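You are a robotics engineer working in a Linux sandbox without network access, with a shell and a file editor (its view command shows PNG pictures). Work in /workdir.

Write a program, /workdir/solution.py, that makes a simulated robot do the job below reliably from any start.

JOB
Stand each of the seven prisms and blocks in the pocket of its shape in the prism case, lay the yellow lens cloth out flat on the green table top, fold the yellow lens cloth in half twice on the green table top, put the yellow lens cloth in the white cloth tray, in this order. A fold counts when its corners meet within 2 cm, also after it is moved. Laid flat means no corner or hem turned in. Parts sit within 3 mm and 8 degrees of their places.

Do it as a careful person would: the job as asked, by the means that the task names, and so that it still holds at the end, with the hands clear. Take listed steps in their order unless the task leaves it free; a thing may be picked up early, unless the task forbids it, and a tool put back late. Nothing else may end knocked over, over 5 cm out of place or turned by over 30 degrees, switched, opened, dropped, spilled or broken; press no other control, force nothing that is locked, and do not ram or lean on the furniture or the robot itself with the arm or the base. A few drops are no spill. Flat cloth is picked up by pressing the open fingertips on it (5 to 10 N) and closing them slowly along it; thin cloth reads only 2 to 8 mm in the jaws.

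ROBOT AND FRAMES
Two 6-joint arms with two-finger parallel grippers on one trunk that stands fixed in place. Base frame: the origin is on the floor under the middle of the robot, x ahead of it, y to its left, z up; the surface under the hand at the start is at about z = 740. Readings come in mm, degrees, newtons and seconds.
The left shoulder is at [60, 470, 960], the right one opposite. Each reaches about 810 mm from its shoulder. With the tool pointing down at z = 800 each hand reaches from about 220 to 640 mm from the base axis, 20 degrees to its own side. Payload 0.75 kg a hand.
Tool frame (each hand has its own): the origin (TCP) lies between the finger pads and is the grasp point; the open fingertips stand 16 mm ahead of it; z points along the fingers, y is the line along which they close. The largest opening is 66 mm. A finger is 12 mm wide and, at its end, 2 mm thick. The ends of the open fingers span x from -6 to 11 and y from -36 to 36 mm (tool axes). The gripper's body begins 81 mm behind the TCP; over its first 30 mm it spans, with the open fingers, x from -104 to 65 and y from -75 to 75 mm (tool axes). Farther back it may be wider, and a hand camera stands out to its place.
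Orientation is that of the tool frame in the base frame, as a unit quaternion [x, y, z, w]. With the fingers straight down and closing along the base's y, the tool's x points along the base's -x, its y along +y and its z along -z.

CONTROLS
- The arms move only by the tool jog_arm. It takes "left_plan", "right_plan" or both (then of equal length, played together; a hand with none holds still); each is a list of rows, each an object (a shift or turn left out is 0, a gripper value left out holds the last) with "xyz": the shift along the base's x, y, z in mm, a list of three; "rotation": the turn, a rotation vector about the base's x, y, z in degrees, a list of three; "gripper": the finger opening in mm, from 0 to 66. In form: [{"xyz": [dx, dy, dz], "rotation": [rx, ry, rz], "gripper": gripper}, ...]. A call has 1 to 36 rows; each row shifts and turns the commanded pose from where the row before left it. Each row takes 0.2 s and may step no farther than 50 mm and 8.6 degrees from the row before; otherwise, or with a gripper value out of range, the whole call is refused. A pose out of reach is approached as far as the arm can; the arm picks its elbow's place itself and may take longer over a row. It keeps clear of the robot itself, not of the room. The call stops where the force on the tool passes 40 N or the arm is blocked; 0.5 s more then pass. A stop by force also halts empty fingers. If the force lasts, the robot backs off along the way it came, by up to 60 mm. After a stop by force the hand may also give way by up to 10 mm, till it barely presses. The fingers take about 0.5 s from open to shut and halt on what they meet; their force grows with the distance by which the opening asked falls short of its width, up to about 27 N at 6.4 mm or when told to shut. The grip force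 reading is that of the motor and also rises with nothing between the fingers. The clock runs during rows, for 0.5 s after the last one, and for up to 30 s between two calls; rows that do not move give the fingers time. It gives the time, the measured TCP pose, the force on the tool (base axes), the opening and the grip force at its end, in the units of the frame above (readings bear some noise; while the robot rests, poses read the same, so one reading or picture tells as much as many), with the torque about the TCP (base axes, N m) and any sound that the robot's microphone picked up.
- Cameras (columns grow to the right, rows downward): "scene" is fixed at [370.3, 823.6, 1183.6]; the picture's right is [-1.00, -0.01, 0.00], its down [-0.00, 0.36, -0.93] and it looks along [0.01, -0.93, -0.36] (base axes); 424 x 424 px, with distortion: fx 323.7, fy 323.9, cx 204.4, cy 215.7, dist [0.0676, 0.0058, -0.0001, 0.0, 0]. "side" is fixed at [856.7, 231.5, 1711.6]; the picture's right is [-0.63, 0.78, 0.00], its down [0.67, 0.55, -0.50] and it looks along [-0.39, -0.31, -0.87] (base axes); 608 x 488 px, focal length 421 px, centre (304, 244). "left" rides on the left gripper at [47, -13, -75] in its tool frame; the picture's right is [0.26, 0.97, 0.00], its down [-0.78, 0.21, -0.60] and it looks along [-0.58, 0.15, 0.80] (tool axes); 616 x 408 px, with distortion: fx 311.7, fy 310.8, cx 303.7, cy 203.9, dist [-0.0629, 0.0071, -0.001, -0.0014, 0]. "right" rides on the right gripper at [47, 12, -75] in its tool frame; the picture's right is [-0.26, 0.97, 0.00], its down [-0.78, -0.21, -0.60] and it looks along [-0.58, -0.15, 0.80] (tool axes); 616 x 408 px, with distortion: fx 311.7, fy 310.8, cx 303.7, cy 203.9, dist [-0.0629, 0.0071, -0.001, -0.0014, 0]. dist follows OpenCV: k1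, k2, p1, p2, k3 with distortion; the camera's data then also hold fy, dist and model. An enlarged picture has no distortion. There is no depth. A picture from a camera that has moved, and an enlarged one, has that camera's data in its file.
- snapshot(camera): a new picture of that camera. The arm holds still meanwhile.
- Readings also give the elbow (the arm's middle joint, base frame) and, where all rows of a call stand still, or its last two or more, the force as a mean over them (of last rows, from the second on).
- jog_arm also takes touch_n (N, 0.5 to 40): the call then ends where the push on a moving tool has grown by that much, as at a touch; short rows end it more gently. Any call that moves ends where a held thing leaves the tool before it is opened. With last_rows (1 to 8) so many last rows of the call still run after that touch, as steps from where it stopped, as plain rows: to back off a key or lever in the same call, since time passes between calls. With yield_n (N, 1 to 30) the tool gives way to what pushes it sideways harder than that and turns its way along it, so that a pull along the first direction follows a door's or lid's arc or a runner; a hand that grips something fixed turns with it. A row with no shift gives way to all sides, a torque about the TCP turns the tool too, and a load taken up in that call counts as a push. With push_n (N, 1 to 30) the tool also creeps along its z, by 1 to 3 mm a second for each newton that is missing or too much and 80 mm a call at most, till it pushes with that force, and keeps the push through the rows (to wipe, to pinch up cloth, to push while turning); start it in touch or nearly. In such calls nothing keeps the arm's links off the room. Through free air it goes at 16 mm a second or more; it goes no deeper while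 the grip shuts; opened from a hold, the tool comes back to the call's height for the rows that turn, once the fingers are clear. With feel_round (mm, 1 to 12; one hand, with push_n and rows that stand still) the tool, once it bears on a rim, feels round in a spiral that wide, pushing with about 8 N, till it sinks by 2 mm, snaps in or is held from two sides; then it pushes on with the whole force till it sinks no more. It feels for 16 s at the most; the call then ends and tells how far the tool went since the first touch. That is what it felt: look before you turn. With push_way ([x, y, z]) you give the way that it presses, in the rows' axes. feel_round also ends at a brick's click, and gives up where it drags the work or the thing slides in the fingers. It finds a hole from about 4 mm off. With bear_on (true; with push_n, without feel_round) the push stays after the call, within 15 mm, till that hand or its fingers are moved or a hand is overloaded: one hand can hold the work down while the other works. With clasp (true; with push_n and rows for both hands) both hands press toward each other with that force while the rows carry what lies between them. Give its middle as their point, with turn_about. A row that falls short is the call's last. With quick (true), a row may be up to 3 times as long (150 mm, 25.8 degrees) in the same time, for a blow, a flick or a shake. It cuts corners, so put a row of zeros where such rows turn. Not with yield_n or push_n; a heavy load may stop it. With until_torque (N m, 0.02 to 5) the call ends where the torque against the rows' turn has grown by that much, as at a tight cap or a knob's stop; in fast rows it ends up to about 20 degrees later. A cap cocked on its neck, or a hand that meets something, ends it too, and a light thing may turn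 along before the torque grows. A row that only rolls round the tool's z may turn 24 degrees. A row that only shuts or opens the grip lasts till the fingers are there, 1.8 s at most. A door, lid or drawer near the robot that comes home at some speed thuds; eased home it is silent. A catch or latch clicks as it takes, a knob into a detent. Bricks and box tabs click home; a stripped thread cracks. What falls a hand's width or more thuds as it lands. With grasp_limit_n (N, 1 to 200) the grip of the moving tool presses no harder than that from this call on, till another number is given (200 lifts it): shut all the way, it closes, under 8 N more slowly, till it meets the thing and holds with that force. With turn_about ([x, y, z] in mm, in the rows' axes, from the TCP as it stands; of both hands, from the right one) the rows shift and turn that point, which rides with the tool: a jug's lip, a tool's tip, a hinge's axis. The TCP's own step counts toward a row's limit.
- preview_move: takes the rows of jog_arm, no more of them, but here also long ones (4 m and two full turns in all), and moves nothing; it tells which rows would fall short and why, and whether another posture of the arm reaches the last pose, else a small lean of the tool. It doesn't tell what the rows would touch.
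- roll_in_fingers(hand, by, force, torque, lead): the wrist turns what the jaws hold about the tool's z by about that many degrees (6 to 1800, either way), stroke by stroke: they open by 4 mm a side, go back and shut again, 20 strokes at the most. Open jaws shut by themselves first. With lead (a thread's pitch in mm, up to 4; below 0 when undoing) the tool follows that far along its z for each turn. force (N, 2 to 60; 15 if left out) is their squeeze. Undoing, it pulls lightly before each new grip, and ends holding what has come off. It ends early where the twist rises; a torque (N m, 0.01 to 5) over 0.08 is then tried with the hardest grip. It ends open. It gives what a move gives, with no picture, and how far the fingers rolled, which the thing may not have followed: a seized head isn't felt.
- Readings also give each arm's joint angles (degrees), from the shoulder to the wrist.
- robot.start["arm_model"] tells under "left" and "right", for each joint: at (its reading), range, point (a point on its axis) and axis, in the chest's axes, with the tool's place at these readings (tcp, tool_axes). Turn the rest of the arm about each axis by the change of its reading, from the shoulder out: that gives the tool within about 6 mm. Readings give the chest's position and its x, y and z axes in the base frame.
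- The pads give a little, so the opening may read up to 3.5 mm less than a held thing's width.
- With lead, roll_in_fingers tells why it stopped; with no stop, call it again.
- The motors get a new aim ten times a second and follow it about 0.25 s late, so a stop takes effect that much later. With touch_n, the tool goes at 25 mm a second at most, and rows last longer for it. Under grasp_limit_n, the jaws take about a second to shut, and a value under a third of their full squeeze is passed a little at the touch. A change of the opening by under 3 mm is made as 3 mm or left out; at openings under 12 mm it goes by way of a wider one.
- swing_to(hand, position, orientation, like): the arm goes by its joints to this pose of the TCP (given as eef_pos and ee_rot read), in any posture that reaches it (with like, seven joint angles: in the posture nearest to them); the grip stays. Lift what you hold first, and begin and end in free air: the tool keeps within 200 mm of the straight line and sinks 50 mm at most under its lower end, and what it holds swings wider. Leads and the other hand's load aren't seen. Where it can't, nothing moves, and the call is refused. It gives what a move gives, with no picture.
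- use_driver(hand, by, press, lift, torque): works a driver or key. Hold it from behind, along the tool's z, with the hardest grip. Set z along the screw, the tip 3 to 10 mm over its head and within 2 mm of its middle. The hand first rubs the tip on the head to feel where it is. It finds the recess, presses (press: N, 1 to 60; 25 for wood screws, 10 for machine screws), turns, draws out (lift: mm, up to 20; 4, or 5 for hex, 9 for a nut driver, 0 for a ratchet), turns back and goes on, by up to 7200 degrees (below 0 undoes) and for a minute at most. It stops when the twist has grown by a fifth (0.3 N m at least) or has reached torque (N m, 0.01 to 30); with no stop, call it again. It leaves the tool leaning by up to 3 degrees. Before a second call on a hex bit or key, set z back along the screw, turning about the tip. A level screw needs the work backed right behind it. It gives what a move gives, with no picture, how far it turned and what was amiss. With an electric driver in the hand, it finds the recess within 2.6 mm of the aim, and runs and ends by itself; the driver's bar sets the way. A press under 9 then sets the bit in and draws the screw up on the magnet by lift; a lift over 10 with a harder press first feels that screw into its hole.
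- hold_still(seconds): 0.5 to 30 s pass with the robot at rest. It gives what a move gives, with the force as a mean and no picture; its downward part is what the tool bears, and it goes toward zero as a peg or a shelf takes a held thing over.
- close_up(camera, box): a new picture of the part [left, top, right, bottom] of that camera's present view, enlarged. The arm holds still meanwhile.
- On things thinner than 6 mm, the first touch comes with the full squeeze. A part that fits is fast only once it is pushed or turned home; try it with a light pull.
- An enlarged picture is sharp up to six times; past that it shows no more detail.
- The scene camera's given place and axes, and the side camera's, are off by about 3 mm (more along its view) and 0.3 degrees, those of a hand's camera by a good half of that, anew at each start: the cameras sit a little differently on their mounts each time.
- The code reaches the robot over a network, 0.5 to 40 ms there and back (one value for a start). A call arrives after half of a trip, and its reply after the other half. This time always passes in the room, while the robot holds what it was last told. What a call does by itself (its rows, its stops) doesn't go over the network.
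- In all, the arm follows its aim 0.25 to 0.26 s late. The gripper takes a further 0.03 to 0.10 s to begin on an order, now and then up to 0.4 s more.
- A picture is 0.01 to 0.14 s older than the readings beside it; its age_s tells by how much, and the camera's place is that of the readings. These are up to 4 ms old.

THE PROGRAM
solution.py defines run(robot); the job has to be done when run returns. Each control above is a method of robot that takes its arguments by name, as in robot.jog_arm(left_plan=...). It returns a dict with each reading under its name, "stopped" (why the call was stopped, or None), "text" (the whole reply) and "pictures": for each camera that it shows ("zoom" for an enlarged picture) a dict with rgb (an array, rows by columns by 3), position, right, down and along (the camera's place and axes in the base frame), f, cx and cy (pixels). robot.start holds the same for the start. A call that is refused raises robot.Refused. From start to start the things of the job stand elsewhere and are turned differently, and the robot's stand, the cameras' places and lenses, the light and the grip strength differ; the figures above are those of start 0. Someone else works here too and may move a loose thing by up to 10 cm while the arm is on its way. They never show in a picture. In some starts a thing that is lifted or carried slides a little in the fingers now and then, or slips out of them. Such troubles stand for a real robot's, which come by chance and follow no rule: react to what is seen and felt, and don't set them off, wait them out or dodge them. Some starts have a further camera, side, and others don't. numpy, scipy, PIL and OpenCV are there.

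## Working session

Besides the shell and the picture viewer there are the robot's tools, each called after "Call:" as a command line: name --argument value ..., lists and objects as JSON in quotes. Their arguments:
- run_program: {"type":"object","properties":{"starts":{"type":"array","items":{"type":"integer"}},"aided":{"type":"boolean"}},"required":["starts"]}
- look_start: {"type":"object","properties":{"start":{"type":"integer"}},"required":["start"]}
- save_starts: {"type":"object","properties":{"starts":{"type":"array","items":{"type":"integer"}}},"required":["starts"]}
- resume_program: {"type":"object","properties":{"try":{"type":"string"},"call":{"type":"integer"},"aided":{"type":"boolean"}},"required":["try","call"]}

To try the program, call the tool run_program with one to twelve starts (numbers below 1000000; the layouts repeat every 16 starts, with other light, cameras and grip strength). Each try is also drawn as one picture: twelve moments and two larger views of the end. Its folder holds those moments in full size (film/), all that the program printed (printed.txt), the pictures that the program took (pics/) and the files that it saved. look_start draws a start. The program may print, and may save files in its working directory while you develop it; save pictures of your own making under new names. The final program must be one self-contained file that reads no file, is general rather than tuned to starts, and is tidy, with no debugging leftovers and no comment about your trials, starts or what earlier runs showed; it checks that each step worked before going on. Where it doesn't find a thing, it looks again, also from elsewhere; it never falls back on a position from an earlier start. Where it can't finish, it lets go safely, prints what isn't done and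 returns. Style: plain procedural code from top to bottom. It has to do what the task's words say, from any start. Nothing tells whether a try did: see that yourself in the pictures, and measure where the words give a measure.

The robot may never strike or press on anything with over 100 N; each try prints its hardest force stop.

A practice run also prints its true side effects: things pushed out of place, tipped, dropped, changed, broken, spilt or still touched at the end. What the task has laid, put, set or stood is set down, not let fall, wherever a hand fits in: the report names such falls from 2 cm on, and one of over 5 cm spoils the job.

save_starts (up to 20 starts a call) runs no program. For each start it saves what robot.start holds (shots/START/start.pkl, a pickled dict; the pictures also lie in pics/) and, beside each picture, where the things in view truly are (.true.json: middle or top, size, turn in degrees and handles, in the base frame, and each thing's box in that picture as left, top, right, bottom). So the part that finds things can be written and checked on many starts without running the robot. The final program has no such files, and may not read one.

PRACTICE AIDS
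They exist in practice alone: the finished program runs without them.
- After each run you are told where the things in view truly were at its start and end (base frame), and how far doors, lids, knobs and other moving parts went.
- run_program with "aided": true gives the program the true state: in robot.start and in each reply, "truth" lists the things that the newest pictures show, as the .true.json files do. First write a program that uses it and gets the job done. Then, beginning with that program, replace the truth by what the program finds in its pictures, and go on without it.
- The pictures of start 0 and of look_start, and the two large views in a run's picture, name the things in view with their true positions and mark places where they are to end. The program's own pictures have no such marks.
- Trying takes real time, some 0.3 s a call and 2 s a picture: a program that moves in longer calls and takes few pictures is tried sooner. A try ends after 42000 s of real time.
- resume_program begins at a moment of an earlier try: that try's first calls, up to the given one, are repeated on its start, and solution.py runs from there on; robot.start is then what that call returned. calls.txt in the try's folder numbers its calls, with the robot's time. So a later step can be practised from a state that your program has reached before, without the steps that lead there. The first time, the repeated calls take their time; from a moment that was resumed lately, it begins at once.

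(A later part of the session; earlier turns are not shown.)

View /workdir/v/a.png

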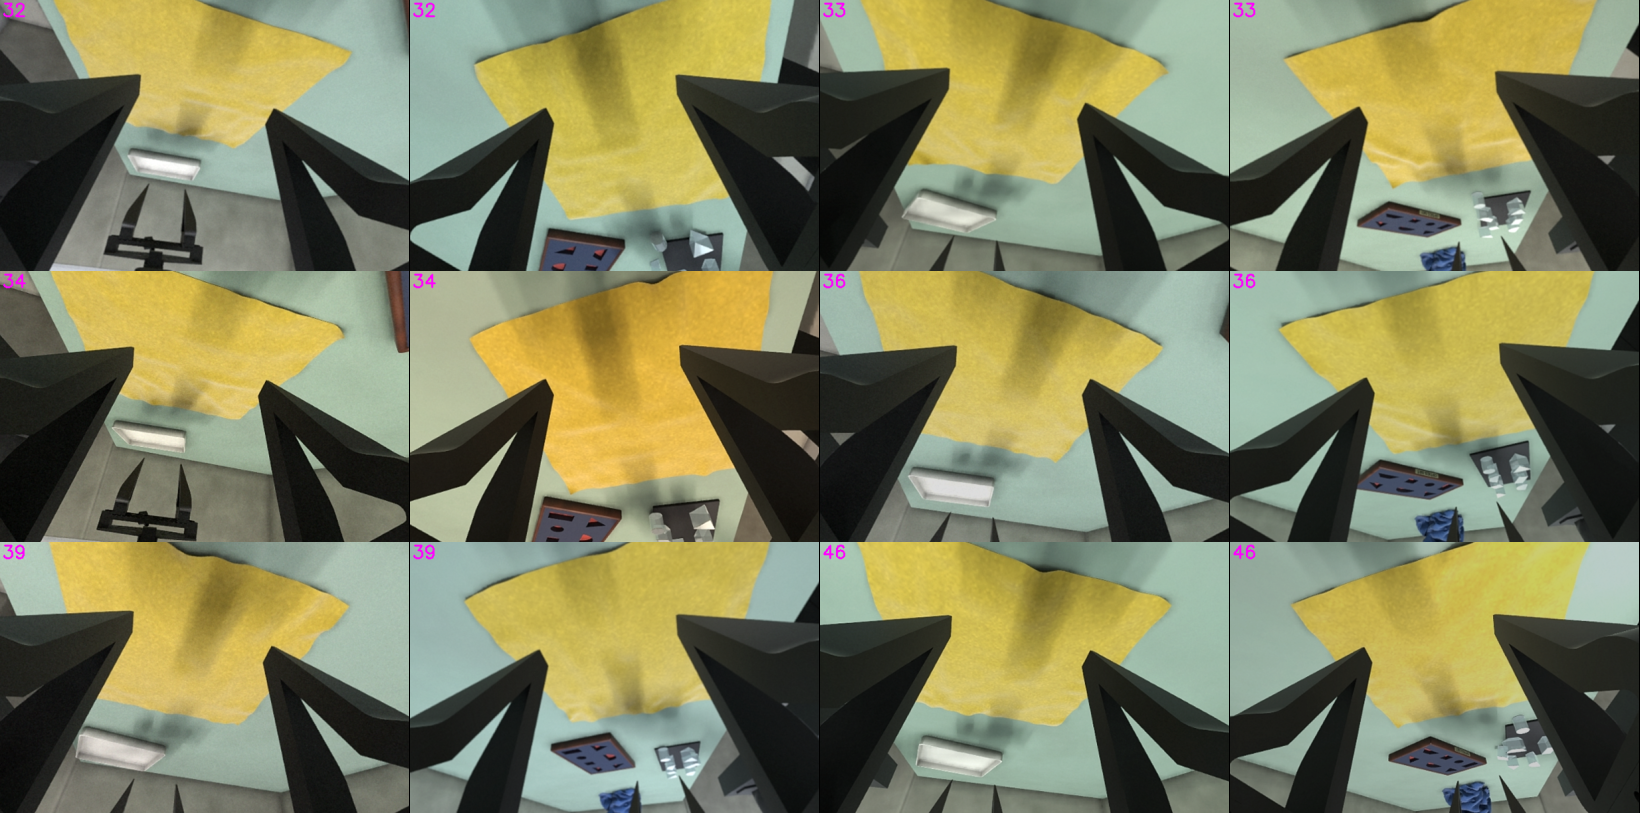

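```bash
cd /workdir; cp -r src src_v8_ridge; python3 dev/lay.py 104 | cut -c1-100; for s in 32 34 36; do echo == $s; grep -a -A200 "CHECKPOINT strip" runs/107_start$s/out.txt | grep -av "probe\|SEE\|STATE\|REL seen\|aim \|verdict True\|CHECK" | sed 's/  */ /g' | cut -c1-190 | head -22; done; grep -a -B3 -A2 "STOPPED.*force" runs/107_start{47,38}/out.txt | cut -c1-220
```

```text
104_start32 strip 2: -5 -3  5 3: -9 -2 11 | f 11/ 4   +0 +0  1   -3 +1  1   +1 +2 11 | s 21/19   +0 
104_start33 strip 2: -5 +1  7 3: -3 +0  1 | f 19/ 7   -3 +4  2   -3 +2 10   -2 +7 18 | s 17/12   +1 
104_start34 strip 2: -6 +6 11 3: -8-13  1 | f 28/26   -7 +3 10   -9-11 20  -13-23 11 | s 33/31   +4 
104_start35 strip 2: -1 +0  1 3: -3 -1  9 | f 15/ 4   +2 +0  0   -1 +2  0   +0 -1 15 | s 12/10   -2 
104_start36 strip 2:-10+11 -4 3: +6-23 -3 | f 30/30   -7 +8  0  +13-13  0   +8+16  0 | s 34/34   +6+
104_start37 strip 2: -2 +0  2 3: +1 -3  6 | f 11/10   -1 +0  1   +0 -3  2   -8 +2  8 | s 13/11   +0 
104_start38 -
104_start39 -
104_start40 strip 2: -6 +0  8 3: +0 -2 11 | f 20/17   -4 +1 10  +13 +0  0   +4 -2 16 | s 25/23   -1 
104_start41 strip 2: -7 +1  6 3: -6 -3  6 | f 24/13   -1 +0  2   +0 -2  7   -5-13 20 | s 27/22   +0 
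104_start46 strip 2: -7 -8  8 3: +2 -2  0 | f 12/12   +0 -3  3  +10 -7  4   -1 -2  9 | s 24/24   -5 
104_start47 strip 2:-11-17 11 3: +3 -6  4 | f 26/23   +2 -6  3  +18 -4  1   -5 +3 12 | s 25/25   -7 
fold2 mean [[-2.0, 1.0, 3.0], [4.0, -4.0, 4.0], [-2.0, -1.0, 12.0]] sd [[3.0, 3.0, 4.0], [9.0, 5.0, 
stowed mean [[-0.0, 3.0, 4.0], [-4.0, 0.0, 6.0], [2.0, 16.0, 9.0]] sd [[4.0, 5.0, 4.0], [4.0, 7.0, 6
== 32
[238 389s] NO SLIDE [ 506.46 -238.46 740. ] [ 395. -115. 740.] [-40. 90. 0.] {'left': 0, 'right': 20}
[238 389s] NO SLIDE [ 506.46 -238.46 740. ] [ 450.73 -176.73 740. ] [-40. 90. 0.] {'left': 0, 'right': 16}
[242 390s] NO SLIDE [ 506.13 -238.74 740. ] [ 395. -115. 740.] [-40. 90. 0.] {'left': 0, 'right': 20}
[242 390s] NO SLIDE [ 506.13 -238.74 740. ] [ 450.56 -176.87 740. ] [-40. 90. 0.] {'left': 0, 'right': 16}
[246 392s] NO SLIDE [ 506.76 -238.89 740. ] [ 395. -115. 740.] [-40. 90. 0.] {'left': 0, 'right': 20}
[246 392s] NO SLIDE [ 506.76 -238.89 740. ] [ 450.88 -176.94 740. ] [-40. 90. 0.] {'left': 0, 'right': 16}
[250 392s] NO SLIDE [ 506.56 -238.93 740. ] [ 395. -115. 740.] [-40. 90. 0.] {'left': 0, 'right': 20}
[250 392s] NO SLIDE [ 506.56 -238.93 740. ] [ 450.78 -176.97 740. ] [-40. 90. 0.] {'left': 0, 'right': 16}
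[254 394s] MEASURES [144. 292. 143. 293.] 5
[254 394s] verdict False true 287
[254 394s] RES brought max 287 ['2/1: +14 -14 -15', '3/0: +6 -1 -5']
[254 394s] RES fold2 max 287 ['2/1: +14 -14 -15', '3/0: +6 -1 -5']
[254 394s] FAILED the second fold
[254 394s] RES end max 287 ['2/1: +14 -14 -15', '3/0: +6 -1 -5']
[254 394s] cpu 15.43
== 34
[255 436s] NO SLIDE [ 493.09 -186.84 740. ] [395. -80. 740.] [-40. 90. 0.] {'left': 0, 'right': 19}
[276 467s] MEASURES [293. 143. 297. 142.] 4
[276 467s] RES brought max 298 ['1/0: -2 -4 +0', '3/2: +6 +15 +2']
[276 467s] fold {'l': (-134, 15, (15, 30), 10), 'r': (136, 40, (30, 40), 24)}
[279 472s] inspect {'l': ([256.0, -15.0], [255.0, -18.0], -134, 15, 10), 'r': ([256.0, -158.0], [255.0, -159.0], 136, 40, 24)}
[284 481s] PINCH l double 13 off 0 lean 15 ang 90 r 525 k3 d128 z2 open 2.20 touch [36. -2.] pin [39. -7.]
[284 481s] PINCH r double 13 off 0 lean 40 ang 90 r 367 k2 d5 z0 open 2.20 touch [35. 5.] pin [39. 2.]
[284 481s] pinch () -> True open 2.2 2.2
[288 484s] lying None
[288 484s] REL under |r
[309 508s] fold_over () -> False open 2.2 2.0
[309 508s] RES fold2 max 99 ['1/0: -3 -4 +0', '3/2: +3 -4 +15']
[309 508s] FAILED the second fold
[316 531s] RES end max 296 ['1/0: +9 -7 -2', '3/2: +24 +43 -1']
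[316 531s] cpu 18.79
== 36
[256 429s] MEASURES [276. 146. 294. 137.] 8
[256 429s] RES brought max 295 ['1/0: +2 -2 -4', '3/2: +6 +11 +5']
[256 429s] fold {'l': (-133, 30, (30, 30), 9), 'r': (153, 15, (30, 15), 14)}
[259 435s] inspect {'l': ([262.0, -1.0], [258.0, -2.0], -133, 30, 9), 'r': ([262.0, -147.0], [264.0, -139.0], 153, 15, 14)}
[264 444s] PINCH l double 13 off 0 lean 30 ang 90 r 511 k3 d126 z5 open 2.20 touch [36. -3.] pin [43. -6.]
[264 444s] PINCH r double 13 off 15 lean 15 ang 90 r 388 k2 d0 z0 open 1.90 touch [33. 8.] pin [37. 8.]
[264 444s] pinch () -> True open 2.2 1.9
[268 446s] lying [ 2. -3. 0.]
[268 446s] REL under |r 2:+11 +6 z7
[271 452s] smooth {'right': (-42, 0)}
[280 486s] fold_over () -> False open 24.0 30.1
[287 490s] MEASURES [283. 142. 282. 142.] 10
[287 490s] RES brought max 284 ['1/0: +2 -2 -4', '3/2: +6 +16 -3']
[287 490s] fold {'l': (-134, 40, (30, 40), 26), 'r': (136, 15, (30, 15), 6)}
[290 495s] inspect {'l': ([266.0, 2.0], [274.0, -10.0], -134, 40, 26), 'r': ([266.0, -140.0], [267.0, -134.0], 136, 15, 6)}
[295 501s] STOPPED jog_arm stopped in row 9 (right hand): the force on the tool passed its limit at 64 N (the readings are from after the stop); the commanded pose is now the me
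[296 506s] PINCH l double 14 off 0 lean 40 ang 90 r 525 k3 d111 z1 open 2.20 touch [37. -4.] pin [40. -6.]
[296 506s] PINCH r double 14 off 0 lean 15 ang 90 r 395 k2 d3 z4 open 1.90 touch [37. 3.] pin [35. 4.]
[296 506s] pinch () -> True open 2.2 1.9
[300 508s] lying None
[300 508s] REL under |r
[321 533s] fold_over () -> False open 2.2 1.9
runs/107_start47/out.txt-[275 455s] CHECKPOINT brought2 275
runs/107_start47/out.txt-[275 455s]  fold {'l': (-134, 40, (15, 40), 35), 'r': (136, 15, (30, 15), 12)}
runs/107_start47/out.txt-[278 461s]  inspect {'l': ([255.0, -53.0], [255.0, -57.0], -134, 40, 35), 'r': ([256.0, -195.0], [258.0, -191.0], 136, 15, 12)}
runs/107_start47/out.txt:[283 467s] STOPPED jog_arm stopped in row 8 (right hand): the force on the tool passed its limit at 57 N (the readings are from after the stop); the commanded pose is now the me
runs/107_start47/out.txt-[284 471s] PINCH l double 13 off 0 lean 40 ang 90 r 561 k2 d133 z11 open 2.20 touch [36. -4.] pin [37. -8.]
runs/107_start47/out.txt-[284 471s] PINCH r double 13 off 0 lean 15 ang 90 r 342 k2 d1 z11 open 1.90 touch [34.  3.] pin [33.  3.]
--
runs/107_start38/out.txt-[91 173s] CHECKPOINT w2 91
runs/107_start38/out.txt-[91 173s] CHOSE {'left': ([459.0, 211.0], 1), 'right': ([328.0, -41.0], 5)}
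runs/107_start38/out.txt-[94 176s]  inspect {'l': ([459.0, 211.0], [460.0, 213.0], -117, 15, 8), 'r': ([328.0, -41.0], [327.0, -42.0], 78, 0, 8)}
runs/107_start38/out.txt:[99 182s] STOPPED jog_arm stopped in row 9 (left hand): the force on the tool passed its limit at 40 N (the readings are from after the stop); the commanded pose is now the mea
runs/107_start38/out.txt-[100 187s] PINCH l corner 9 off 45 lean 15 ang 92 r 475 k0 d4 z1 open 1.50 touch [23. 11.] pin [15.  3.]
runs/107_start38/out.txt-[100 187s] PINCH r corner 9 off -30 lean 0 ang 101 r 504 k3 d0 z0 open 1.50 touch [24. -8.] pin [26.  3.]
```

```bash
cd /workdir && ls && diff -rq src src_v8_ridge; diff -rq src src_v7; wc -l src_v7/*.py
```

```text
__pycache__
dev
pics
runs
shots
solution.py
src
src_old
src_v2
src_v3
src_v4
src_v5
src_v6
src_v7
src_v8_ridge
start0
v
Files src/80_fold.py and src_v7/80_fold.py differ
Files src/82_stroke.py and src_v7/82_stroke.py differ
Files src/87_folds.py and src_v7/87_folds.py differ
Files src/88_job.py and src_v7/88_job.py differ
   205 src_v7/10_arm.py
   192 src_v7/20_move.py
   133 src_v7/30_see.py
   171 src_v7/40_case.py
    76 src_v7/45_calibrate.py
   209 src_v7/50_prisms.py
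   449 src_v7/60_handle.py
   218 src_v7/70_cloth.py
   345 src_v7/80_fold.py
   201 src_v7/82_stroke.py
   116 src_v7/85_spread.py
   228 src_v7/87_folds.py
   141 src_v7/88_job.py
    14 src_v7/90_start.py
  2698 total
```

```bash
cd /workdir && cat src_v7/87_folds.py src_v7/88_job.py
```

```text
# ---------------------------------------------------------------- folding the cloth

# The way of a corner that is folded over: its advance and its height, as shares of the whole distance. A higher way
# rolls the fold farther; the second pair of numbers is what it takes to let the corner reach 26 mm farther.
ARCH = np.array([[0.03, 0.09, 0.0, 0.0], [0.14, 0.19, 0.0, 0.01], [0.3, 0.27, 0.02, 0.04], [0.46, 0.29, 0.06, 0.06],
                 [0.62, 0.26, 0.08, 0.05], [0.76, 0.18, 0.07, 0.035], [0.85, 0.11, 0.06, 0.025], [0.93, 0.05, 0.035, 0.02],
                 [1.0, 0.0, 0.0, 0.0]])


def see_quadrangle():
    """The cloth's outline and its quadrangle, seen from above; two times None if there is none."""
    outline = see_cloth()
    return outline, None if outline is None else quadrangle(outline, 0.0)


def measures(quad, outline, depth, length):
    """Tells whether the cloth is a rectangle of about this depth, ahead of the robot, and this length."""
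    excess = sides_of(quad) - [depth, length, depth, length]
    stray = shape_of(outline, [{"at": corner} for corner in quad])[1]
    log("MEASURES", sides_of(quad).round(), round(stray))
    return excess.min() > -22.0 and excess.max() < 18.0 and stray < 18.0


def find_tip(hand, corner, within):
    """The cloth's corner near a given one, as a hand's camera shows it, and whether the table shows beyond it.
    None if no cloth lies there."""
    view, frame = look(hand), frame_of(corner)
    grid, free = grid_on((-within, -within), (within, within), 0.5, 2.0), ~finger_mask(view)
    yellow = sample(cloth_mask(view) & free, project(view, apply(frame, grid))) > 0.5
    points = grid[largest_patch(yellow) & yellow]
    if len(points) < 120:
        return None
    foremost = points[points[:, 0] < points[:, 0].min() + 20.0]
    point = np.array([foremost[:, 0].max() - 0.5 * np.sqrt(len(foremost)), foremost[:, 1].mean(), 0.0])
    beyond = apply(frame, point + grid_on((-3, -4), (0, 5), 1.0, 2.0))
    return dict(corner, at=apply(frame, point)[:2], plain=sample(free, project(view, beyond)).min() > 0.5)


def convey(ways, speed=14.0):
    """Lead hands that hold the cloth through poses, going on where a wrinkle gives in the jaws. Tells whether they
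    got through with it."""
    for _ in range(3):
        through = move(ways, speed)
        if through or not all(map(has_cloth, ways)):
            break
        ways = {hand: way[-1:] for hand, way in ways.items()}
    return through and all(map(has_cloth, ways))


def bite_of(way):
    """Where the fingertips hold the cloth, in the frame of the pinched corner."""
    return apply(inverse(frame_of(way["corner"])), way.get("touch", pinch_point(way["corner"], 25.0)))


def arch(way):
    """Poses that carry a pinched corner over and set it on its target. On the way the hand tilts outward and changes
    its lean."""
    corner, target, (tilt, lean), bite = way["corner"], way["target"], way["turn"], bite_of(way)
    off = closing_way(corner, way["yaw"]) - corner["inward"]
    first, last = apply(frame_of(corner), bite) + way["slid"], apply(frame_of(target), bite * [1, -1, 1])
    spin, poses = wrap(target["inward"] - corner["inward"] + 180.0) - 2 * off, []
    for t, (x, z) in zip(np.linspace(0.0, 1.0, len(ARCH)), ARCH[:, :2] + way["rise"] * ARCH[:, 2:]):
        R = turn(2, t * spin) @ way["pose"][1] @ turn(1, t * (way["lean"] - lean))
        R = to_matrix(t * t * tilt * bearing(target["inward"] - off - 90.0)) @ R
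        poses.append((first + x * (last - first) + (z * np.linalg.norm(last - first) + 8.0 + 6.0 * abs(R[2, 0])) * UP - R @ TIP, R))
    return poses


def corner_stances(hand, corner, facing):
    """Stances for pinching a corner along its bisector, at best with the camera looking toward the heading `facing`."""
    return pinch_stances(hand, corner, lambda yaw: 0.5 * abs(closing_way(corner, yaw) - corner["inward"])
                         + 25.0 * (abs(wrap(yaw - facing)) > 90.0))


def landing(hand, way):
    """A stance on a corner, with the best way for the hand to set that corner on its target; None if there is none."""
    turns, points = itertools.product((30, 15, 0), (0, 15, 30, 40, 47)), things()
    for cost, tilt, lean in sorted((0.2 * abs(lean - way["lean"]) - 0.3 * tilt, tilt, lean) for tilt, lean in turns):
        poses = arch(dict(way, turn=(tilt, lean)))
        if apply(poses[-1], BODY_CORNERS)[:, 2].min() > TABLE_Z + 14.0 and clearance(poses[-1], 24.0, points) > 8.0:
            away = shifted(poses[-1], 20.0 * UP - 18.0 * bearing(way["target"]["inward"]))
            track = straight_track(hand, poses + [away], way["q"], 1)
            if track is not None:
                return dict(way, cost=way["cost"] + cost + min(effort(hand, poses[-1])[1], 60.0), turn=(tilt, lean),
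                            end={"q": track[-2], "pose": poses[-1], "gape": 24.0})
    return None


def folding_stances(near, far, rise):
    """Stances of both hands on the near corners from which they can set them on the far ones; None if there are none."""
    options = {}
    for hand in HANDS:
        ways = (landing(hand, dict(way, target=far[hand], rise=rise, slid=np.zeros(3)))
                for way in corner_stances(hand, near[hand], 90.0 * ACROSS[hand])[:12])
        options[hand] = sorted(filter(None, ways), key=lambda way: way["cost"])
    return next((ways for ways in joint_stances(options) if apart({hand: way["end"] for hand, way in ways.items()}) > 15.0), None)


def leave_corners(corners):
    """Open the fingers on corners that have been set down, and lift them off outward, clear of the layers below."""
    move({hand: [shifted(tool(hand), 8.0 * abs(tool(hand)[1][2, 1]) * UP)] for hand in corners}, 2.0)
    set_grips({hand: 16.0 for hand in corners}, 3)
    ways = {}
    for hand, corner in corners.items():
        pose, out = tool(hand), -bearing(corner["inward"])
        options = [[shifted(pose, shift) for shift in (6.0 * UP + 0.6 * far * out, 20.0 * UP + far * out, 40.0 * UP + far * out - 15.0 * pose[1][:, 2])]
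                   for far in (18.0, 9.0, 0.0, -9.0)]
        ways[hand] = next((way for way in options if straight_track(hand, way) is not None), options[-1])
    move(ways, 6.0)


def left_lying(hand, way):
    """Raise a pinched corner and look under it. Gives the corner of a layer that has stayed on the table, or None."""
    aside = 28.0 * bearing(way["corner"]["inward"]) - (4.0 + 0.7 * way["lean"]) * bearing(way["yaw"])
    convey({hand: [shifted(tool(hand), 48.0 * UP + aside)]}, 10.0)
    probe("under", [hand])
    return find_tip(hand, way["corner"], 38.0)


def take_all_layers(chosen, attempt):
    """Pinch the cloth at these stances. Where the right hand misses a layer, it lays what it has got on that layer's
    corner, and the hands let go. Tells whether they hold all layers."""
    if not pinch(chosen, attempt):
        return False
    pose, corner = tool("right"), chosen["right"]["corner"]
    lying = left_lying("right", chosen["right"])
    log("  lying", lying and apply(inverse(frame_of(corner)), lifted(lying["at"], TABLE_Z)).round())
    rel("under", {"right": corner})
    if lying is None:
        return True
    convey({"right": [shifted(pose, lifted(lying["at"] - corner["at"], z)) for z in (20.0, 7.0)]}, 8.0)
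    release(chosen)
    tread({"right": lying})
    return False


def along_arch(chosen, *stages):
    return convey({hand: [arch(way)[k] for k in stages] for hand, way in chosen.items()}, 12.0)


def take_aim(chosen):
    """Move the targets of the held corners to where the hands' cameras show them. Gives how far each has gone ahead."""
    ahead = dict.fromkeys(chosen, 0.0)
    probe("look", [])
    for hand, way in chosen.items():
        seen = find_tip(hand, way["target"], 40.0)
        if seen and seen["plain"]:
            shift = lifted(seen["at"] - way["target"]["at"], 0.0)
            chosen[hand], ahead[hand] = landing(hand, dict(way, target=seen, slid=way["slid"] + shift)) or way, shift[0]
            log("  aim", hand, shift.round(), round(way["rise"], 2), chosen[hand] is not way, chosen[hand]["turn"])
    rel("seen", {hand: way["target"] for hand, way in chosen.items()})
    return ahead


def set_on_targets(chosen):
    """Carry the held corners over and set them on their targets. Where they tug these along, the fold has not rolled far
    enough, and they go a higher way. Tells whether the hands got through."""
    stages = range(6)
    for _ in range(4):
        if not along_arch(chosen, *stages):
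            return False
        take_aim(chosen)
        if not (along_arch(chosen, 6, 7, 8) and along_arch(chosen, 7, 6, 5)):
            return False
        ahead, stages = take_aim(chosen), (4, 5)
        if max(ahead.values()) < 5.0:
            break
        for hand, way in chosen.items():
            way["rise"] = min(way["rise"] + max(ahead[hand], 0.0) / 26.0, 1.8)
    if not along_arch(chosen, 6, 7, 8):
        return False
    settle({hand: arch(way)[-1] for hand, way in chosen.items()}, 1.5, 2)
    return True


def fold_over(corners, plies, attempt):
    """Lay the cloth's near corners on its far ones and smooth them. Tells whether the hands got through."""
    near = {hand: dict(corner, plies=plies) for hand, corner in zip(HANDS, corners[1:3])}
    chosen = folding_stances(near, dict(zip(HANDS, corners[0::3])), 0.5 / plies)
    log(" fold", chosen and {h[0]: (round(w["yaw"]), w["lean"], w["turn"], round(w["cost"])) for h, w in chosen.items()})
    if chosen is None or not (pinch(chosen) if plies == 1 else take_all_layers(chosen, attempt)) or not set_on_targets(chosen):
        return False
    far = {hand: way["target"] for hand, way in chosen.items()}
    probe("landed", HANDS)
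    rel("landed", far)
    leave_corners(far)
    probe("let go", HANDS)
    rel("let go", far)
    wipe(far if plies == 1 else {"right": far["right"]})
    rel("trod", far)
    world["cloth"] = lifted(np.mean([corner["at"] for corner in far.values()], axis=0) - [CLOTH_SIDE / 4, 0.0], TABLE_Z)
    return True


def towing_turns(points, out):
    """By how much a packet has turned at each point of the way along which its corner, pointing along `out`, is towed."""
    tail, headings = points[0] - 90.0 * bearing(out), []
    for point in points:
        headings.append(heading(point - tail))
        tail = point - 90.0 * bearing(headings[-1])
    return np.unwrap(wrap(np.array(headings) - out), period=360.0)


def stow(quad, attempt):
    """Pinch the packet at its closed corner, where all layers are joined, and tow it over the rim into the tray.
    Tells whether the hand got through."""
    corner = dict(corner_of(quad, quad, 1), plies=2)
    round_turn = pinch_point(corner, 33.0) + [[0, 0, 12], [-40, 0, 14], [-80, -30, 14], [-105, -80, 14], [-112, -140, 14]]
    over_rim = apply(world["tray"], [[-75, 185, 14], [-75, 155, 48], [-70, 100, 54], [-45, 40, 50], [0, -12, 42], [50, -50, 28], [50, -50, 10]])
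    points = np.concatenate([round_turn, over_rim])
    turns = towing_turns(points, corner["inward"] + 180.0)
    ways = [way for way in pinch_stances("right", corner, lambda yaw: 0.5 * abs(wrap(yaw + 110.0))) if way["q"][5] > 0.0]
    step_aside(["left"])
    log(" stow", ways and (round(ways[0]["yaw"]), ways[0]["lean"], round(ways[0]["cost"])), turns.round())
    if not ways or not pinch({"right": ways[0]}, attempt):
        return False
    yaws = np.maximum(corner["inward"] - 90.0 + turns, ways[0]["yaw"])
    world["cloth"] = world["tray"][0]
    for part in (slice(0, 2), slice(2, 6), slice(6, 9), slice(9, 11), slice(11, None)):
        if not lead({"right": points[part]}, {"right": yaws[part]}, 12.0):
            return False
        probe("down", [])
        result("tow")
    release(["right"])
    probe("let go", ["right"])
    return True


def see_tray():
    """Find the tray anew, where it was or elsewhere. Tells whether it was found."""
    views = []
    for spot in (world["tray"][0], (420, -250), (420, -500), (420, 30)):
        views += watch(spot)
        found = find_tray(views)
        if found:
            world["tray"] = found
            return True
    return False


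def shift_tray(travel):
    """Push the tray along the table and look where it has got to."""
    step_aside(["left"])
    push_tray(travel)
    world["tray"] = shifted(world["tray"], travel)
    see_tray()
    log("tray", world["tray"][0], heading(world["tray"][1][:, 0]))


def restore_tray():
    """Push the tray back to where it stood. Tells whether it stands there."""
    see_tray()
    for _ in range(3):
        travel = world["tray's home"] - world["tray"][0]
        if abs(travel[1]) > 15.0:
            shift_tray(travel)
    return np.linalg.norm(world["tray's home"] - world["tray"][0]) < 45.0


def clear_place():
    """Push the tray aside and choose a place for the flat cloth. Tells whether the tray was found."""
    views = watch((420, -350)) + watch((420, 30))
    cloth, green, seen = chart(views)
    world.update(tray=find_tray(views), cloth=MAP[cloth].mean(axis=0) if cloth.any() else np.array([580.0, -300.0, TABLE_Z]))
    if world["tray"] is None:
        world["tray"] = np.array([420.0, -400.0, TABLE_Z]), np.eye(3)
        if not see_tray():
            return False
    vacated = region_of(rectangle(world["tray"], TRAY_SIDE + 50.0, TRAY_SIDE + 50.0))
    room = depth_in(ndimage.binary_closing(green | cloth | vacated | ~seen, np.ones((3, 3))))
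    on_table = (green | cloth)[150:450, :70].sum(axis=0) > 0.3 * seen[150:450, :70].sum(axis=0)
    world.update({"place": choose_place(room), "edge": MAP[0, :70, 0][~on_table].max(initial=150.0) + 3.0, "tray's home": world["tray"][0]})
    log("edge", world["edge"])
    log("place", world["place"][0], heading(world["place"][1][:, 0]), "tray", world["tray"][0], heading(world["tray"][1][:, 0]))
    make_room()
    return True


def make_room():
    """Push the tray to the right of the cloth's place, if it does not stand there."""
    border = world["place"][0][1] - CLOTH_SIDE / 2 - 155.0
    for _ in range(3):
        x, excess = world["tray"][0][0], rectangle(world["tray"], TRAY_SIDE, TRAY_SIDE)[:, 1].max() - border
        if excess > 12.0:
            shift_tray(np.array([np.clip(x, 370.0, 420.0) - x, -excess, 0.0]))


def bring(goal, width):
    """Slide the cloth to a point, square to the robot and with its long sides pointing ahead. Gives its quadrangle there,
    or None if it has not got its full depth and this width then."""
    for attempt in range(5):
        outline, quad = see_quadrangle()
        if outline is None:
            return None
        here, (depth, across, _, _) = pose_of(quad), sides_of(quad)
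        there, off = (goal, turn(2, -90.0 * (across > 1.3 * depth))), here[0] - goal
        near = -15.0 < off[0] < 22.0 and abs(off[1]) < 24.0 and reach_to("left", quad[0]) < 706.0
        if attempt == 4 or (near and gap(here, there)[1] < 9.0):
            break
        if width == CLOTH_SIDE:
            draw(here, there)
        else:
            spots, halfway = np.outer([1, -1], (-40.0, 90.0) if across > depth else (0.0, 52.0)), blend(here, there, 0.5)
            if not slide(here, there, spots) and slide(here, halfway, spots):
                slide(halfway, there, spots)
    return quad if measures(quad, outline, CLOTH_SIDE, width) else None


def fold(goal, plies):
    """Fold the cloth in half at a point of the table. Tells whether it has half its depth then."""
    for attempt in range(4):
        quad = bring(goal, CLOTH_SIDE / plies)
        result("brought")
        checkpoint("brought%d" % plies)
        if quad is None:
            return False
        if fold_over([corner_of(quad, quad, k) for k in range(4)], plies, attempt):
            break
        if any(map(has_cloth, HANDS)):
            return False
    outline, quad = see_quadrangle()
    return outline is not None and measures(quad, outline, CLOTH_SIDE / 2, CLOTH_SIDE / plies)


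def make_strip():
    if not spread_cloth():
        return "laying the cloth flat"
    result("flat")
    checkpoint("flat")
    return first_fold()


def first_fold():
    done = fold(world["place"][0], 1)
    result("fold1")
    checkpoint("strip")
    return None if done else "the first fold"


def make_packet():
    done = fold(np.array([395.0, min(world["place"][0][1] + 70.0, -60.0), TABLE_Z]), 2)
    result("fold2")
    checkpoint("packet")
    return None if done else "the second fold"


def stow_packet():
    see_tray()
    make_room()
    for attempt in range(2):
        outline, quad = see_quadrangle()
        if outline is None or not measures(quad, outline, CLOTH_SIDE / 2, CLOTH_SIDE / 2):
            return "the second fold"
        if stow(quad, attempt):
            break
    else:
        return "putting the cloth in the tray"
    outline, quad = see_quadrangle()
    result("stowed")
    checkpoint("stowed")
    measures(quad, outline, CLOTH_SIDE / 2, CLOTH_SIDE / 2)
    return None


def fold_and_stow():
    """One go at the cloth, from whatever state it is in. Gives the step that failed, or None."""
    return make_strip() or make_packet() or stow_packet()
```

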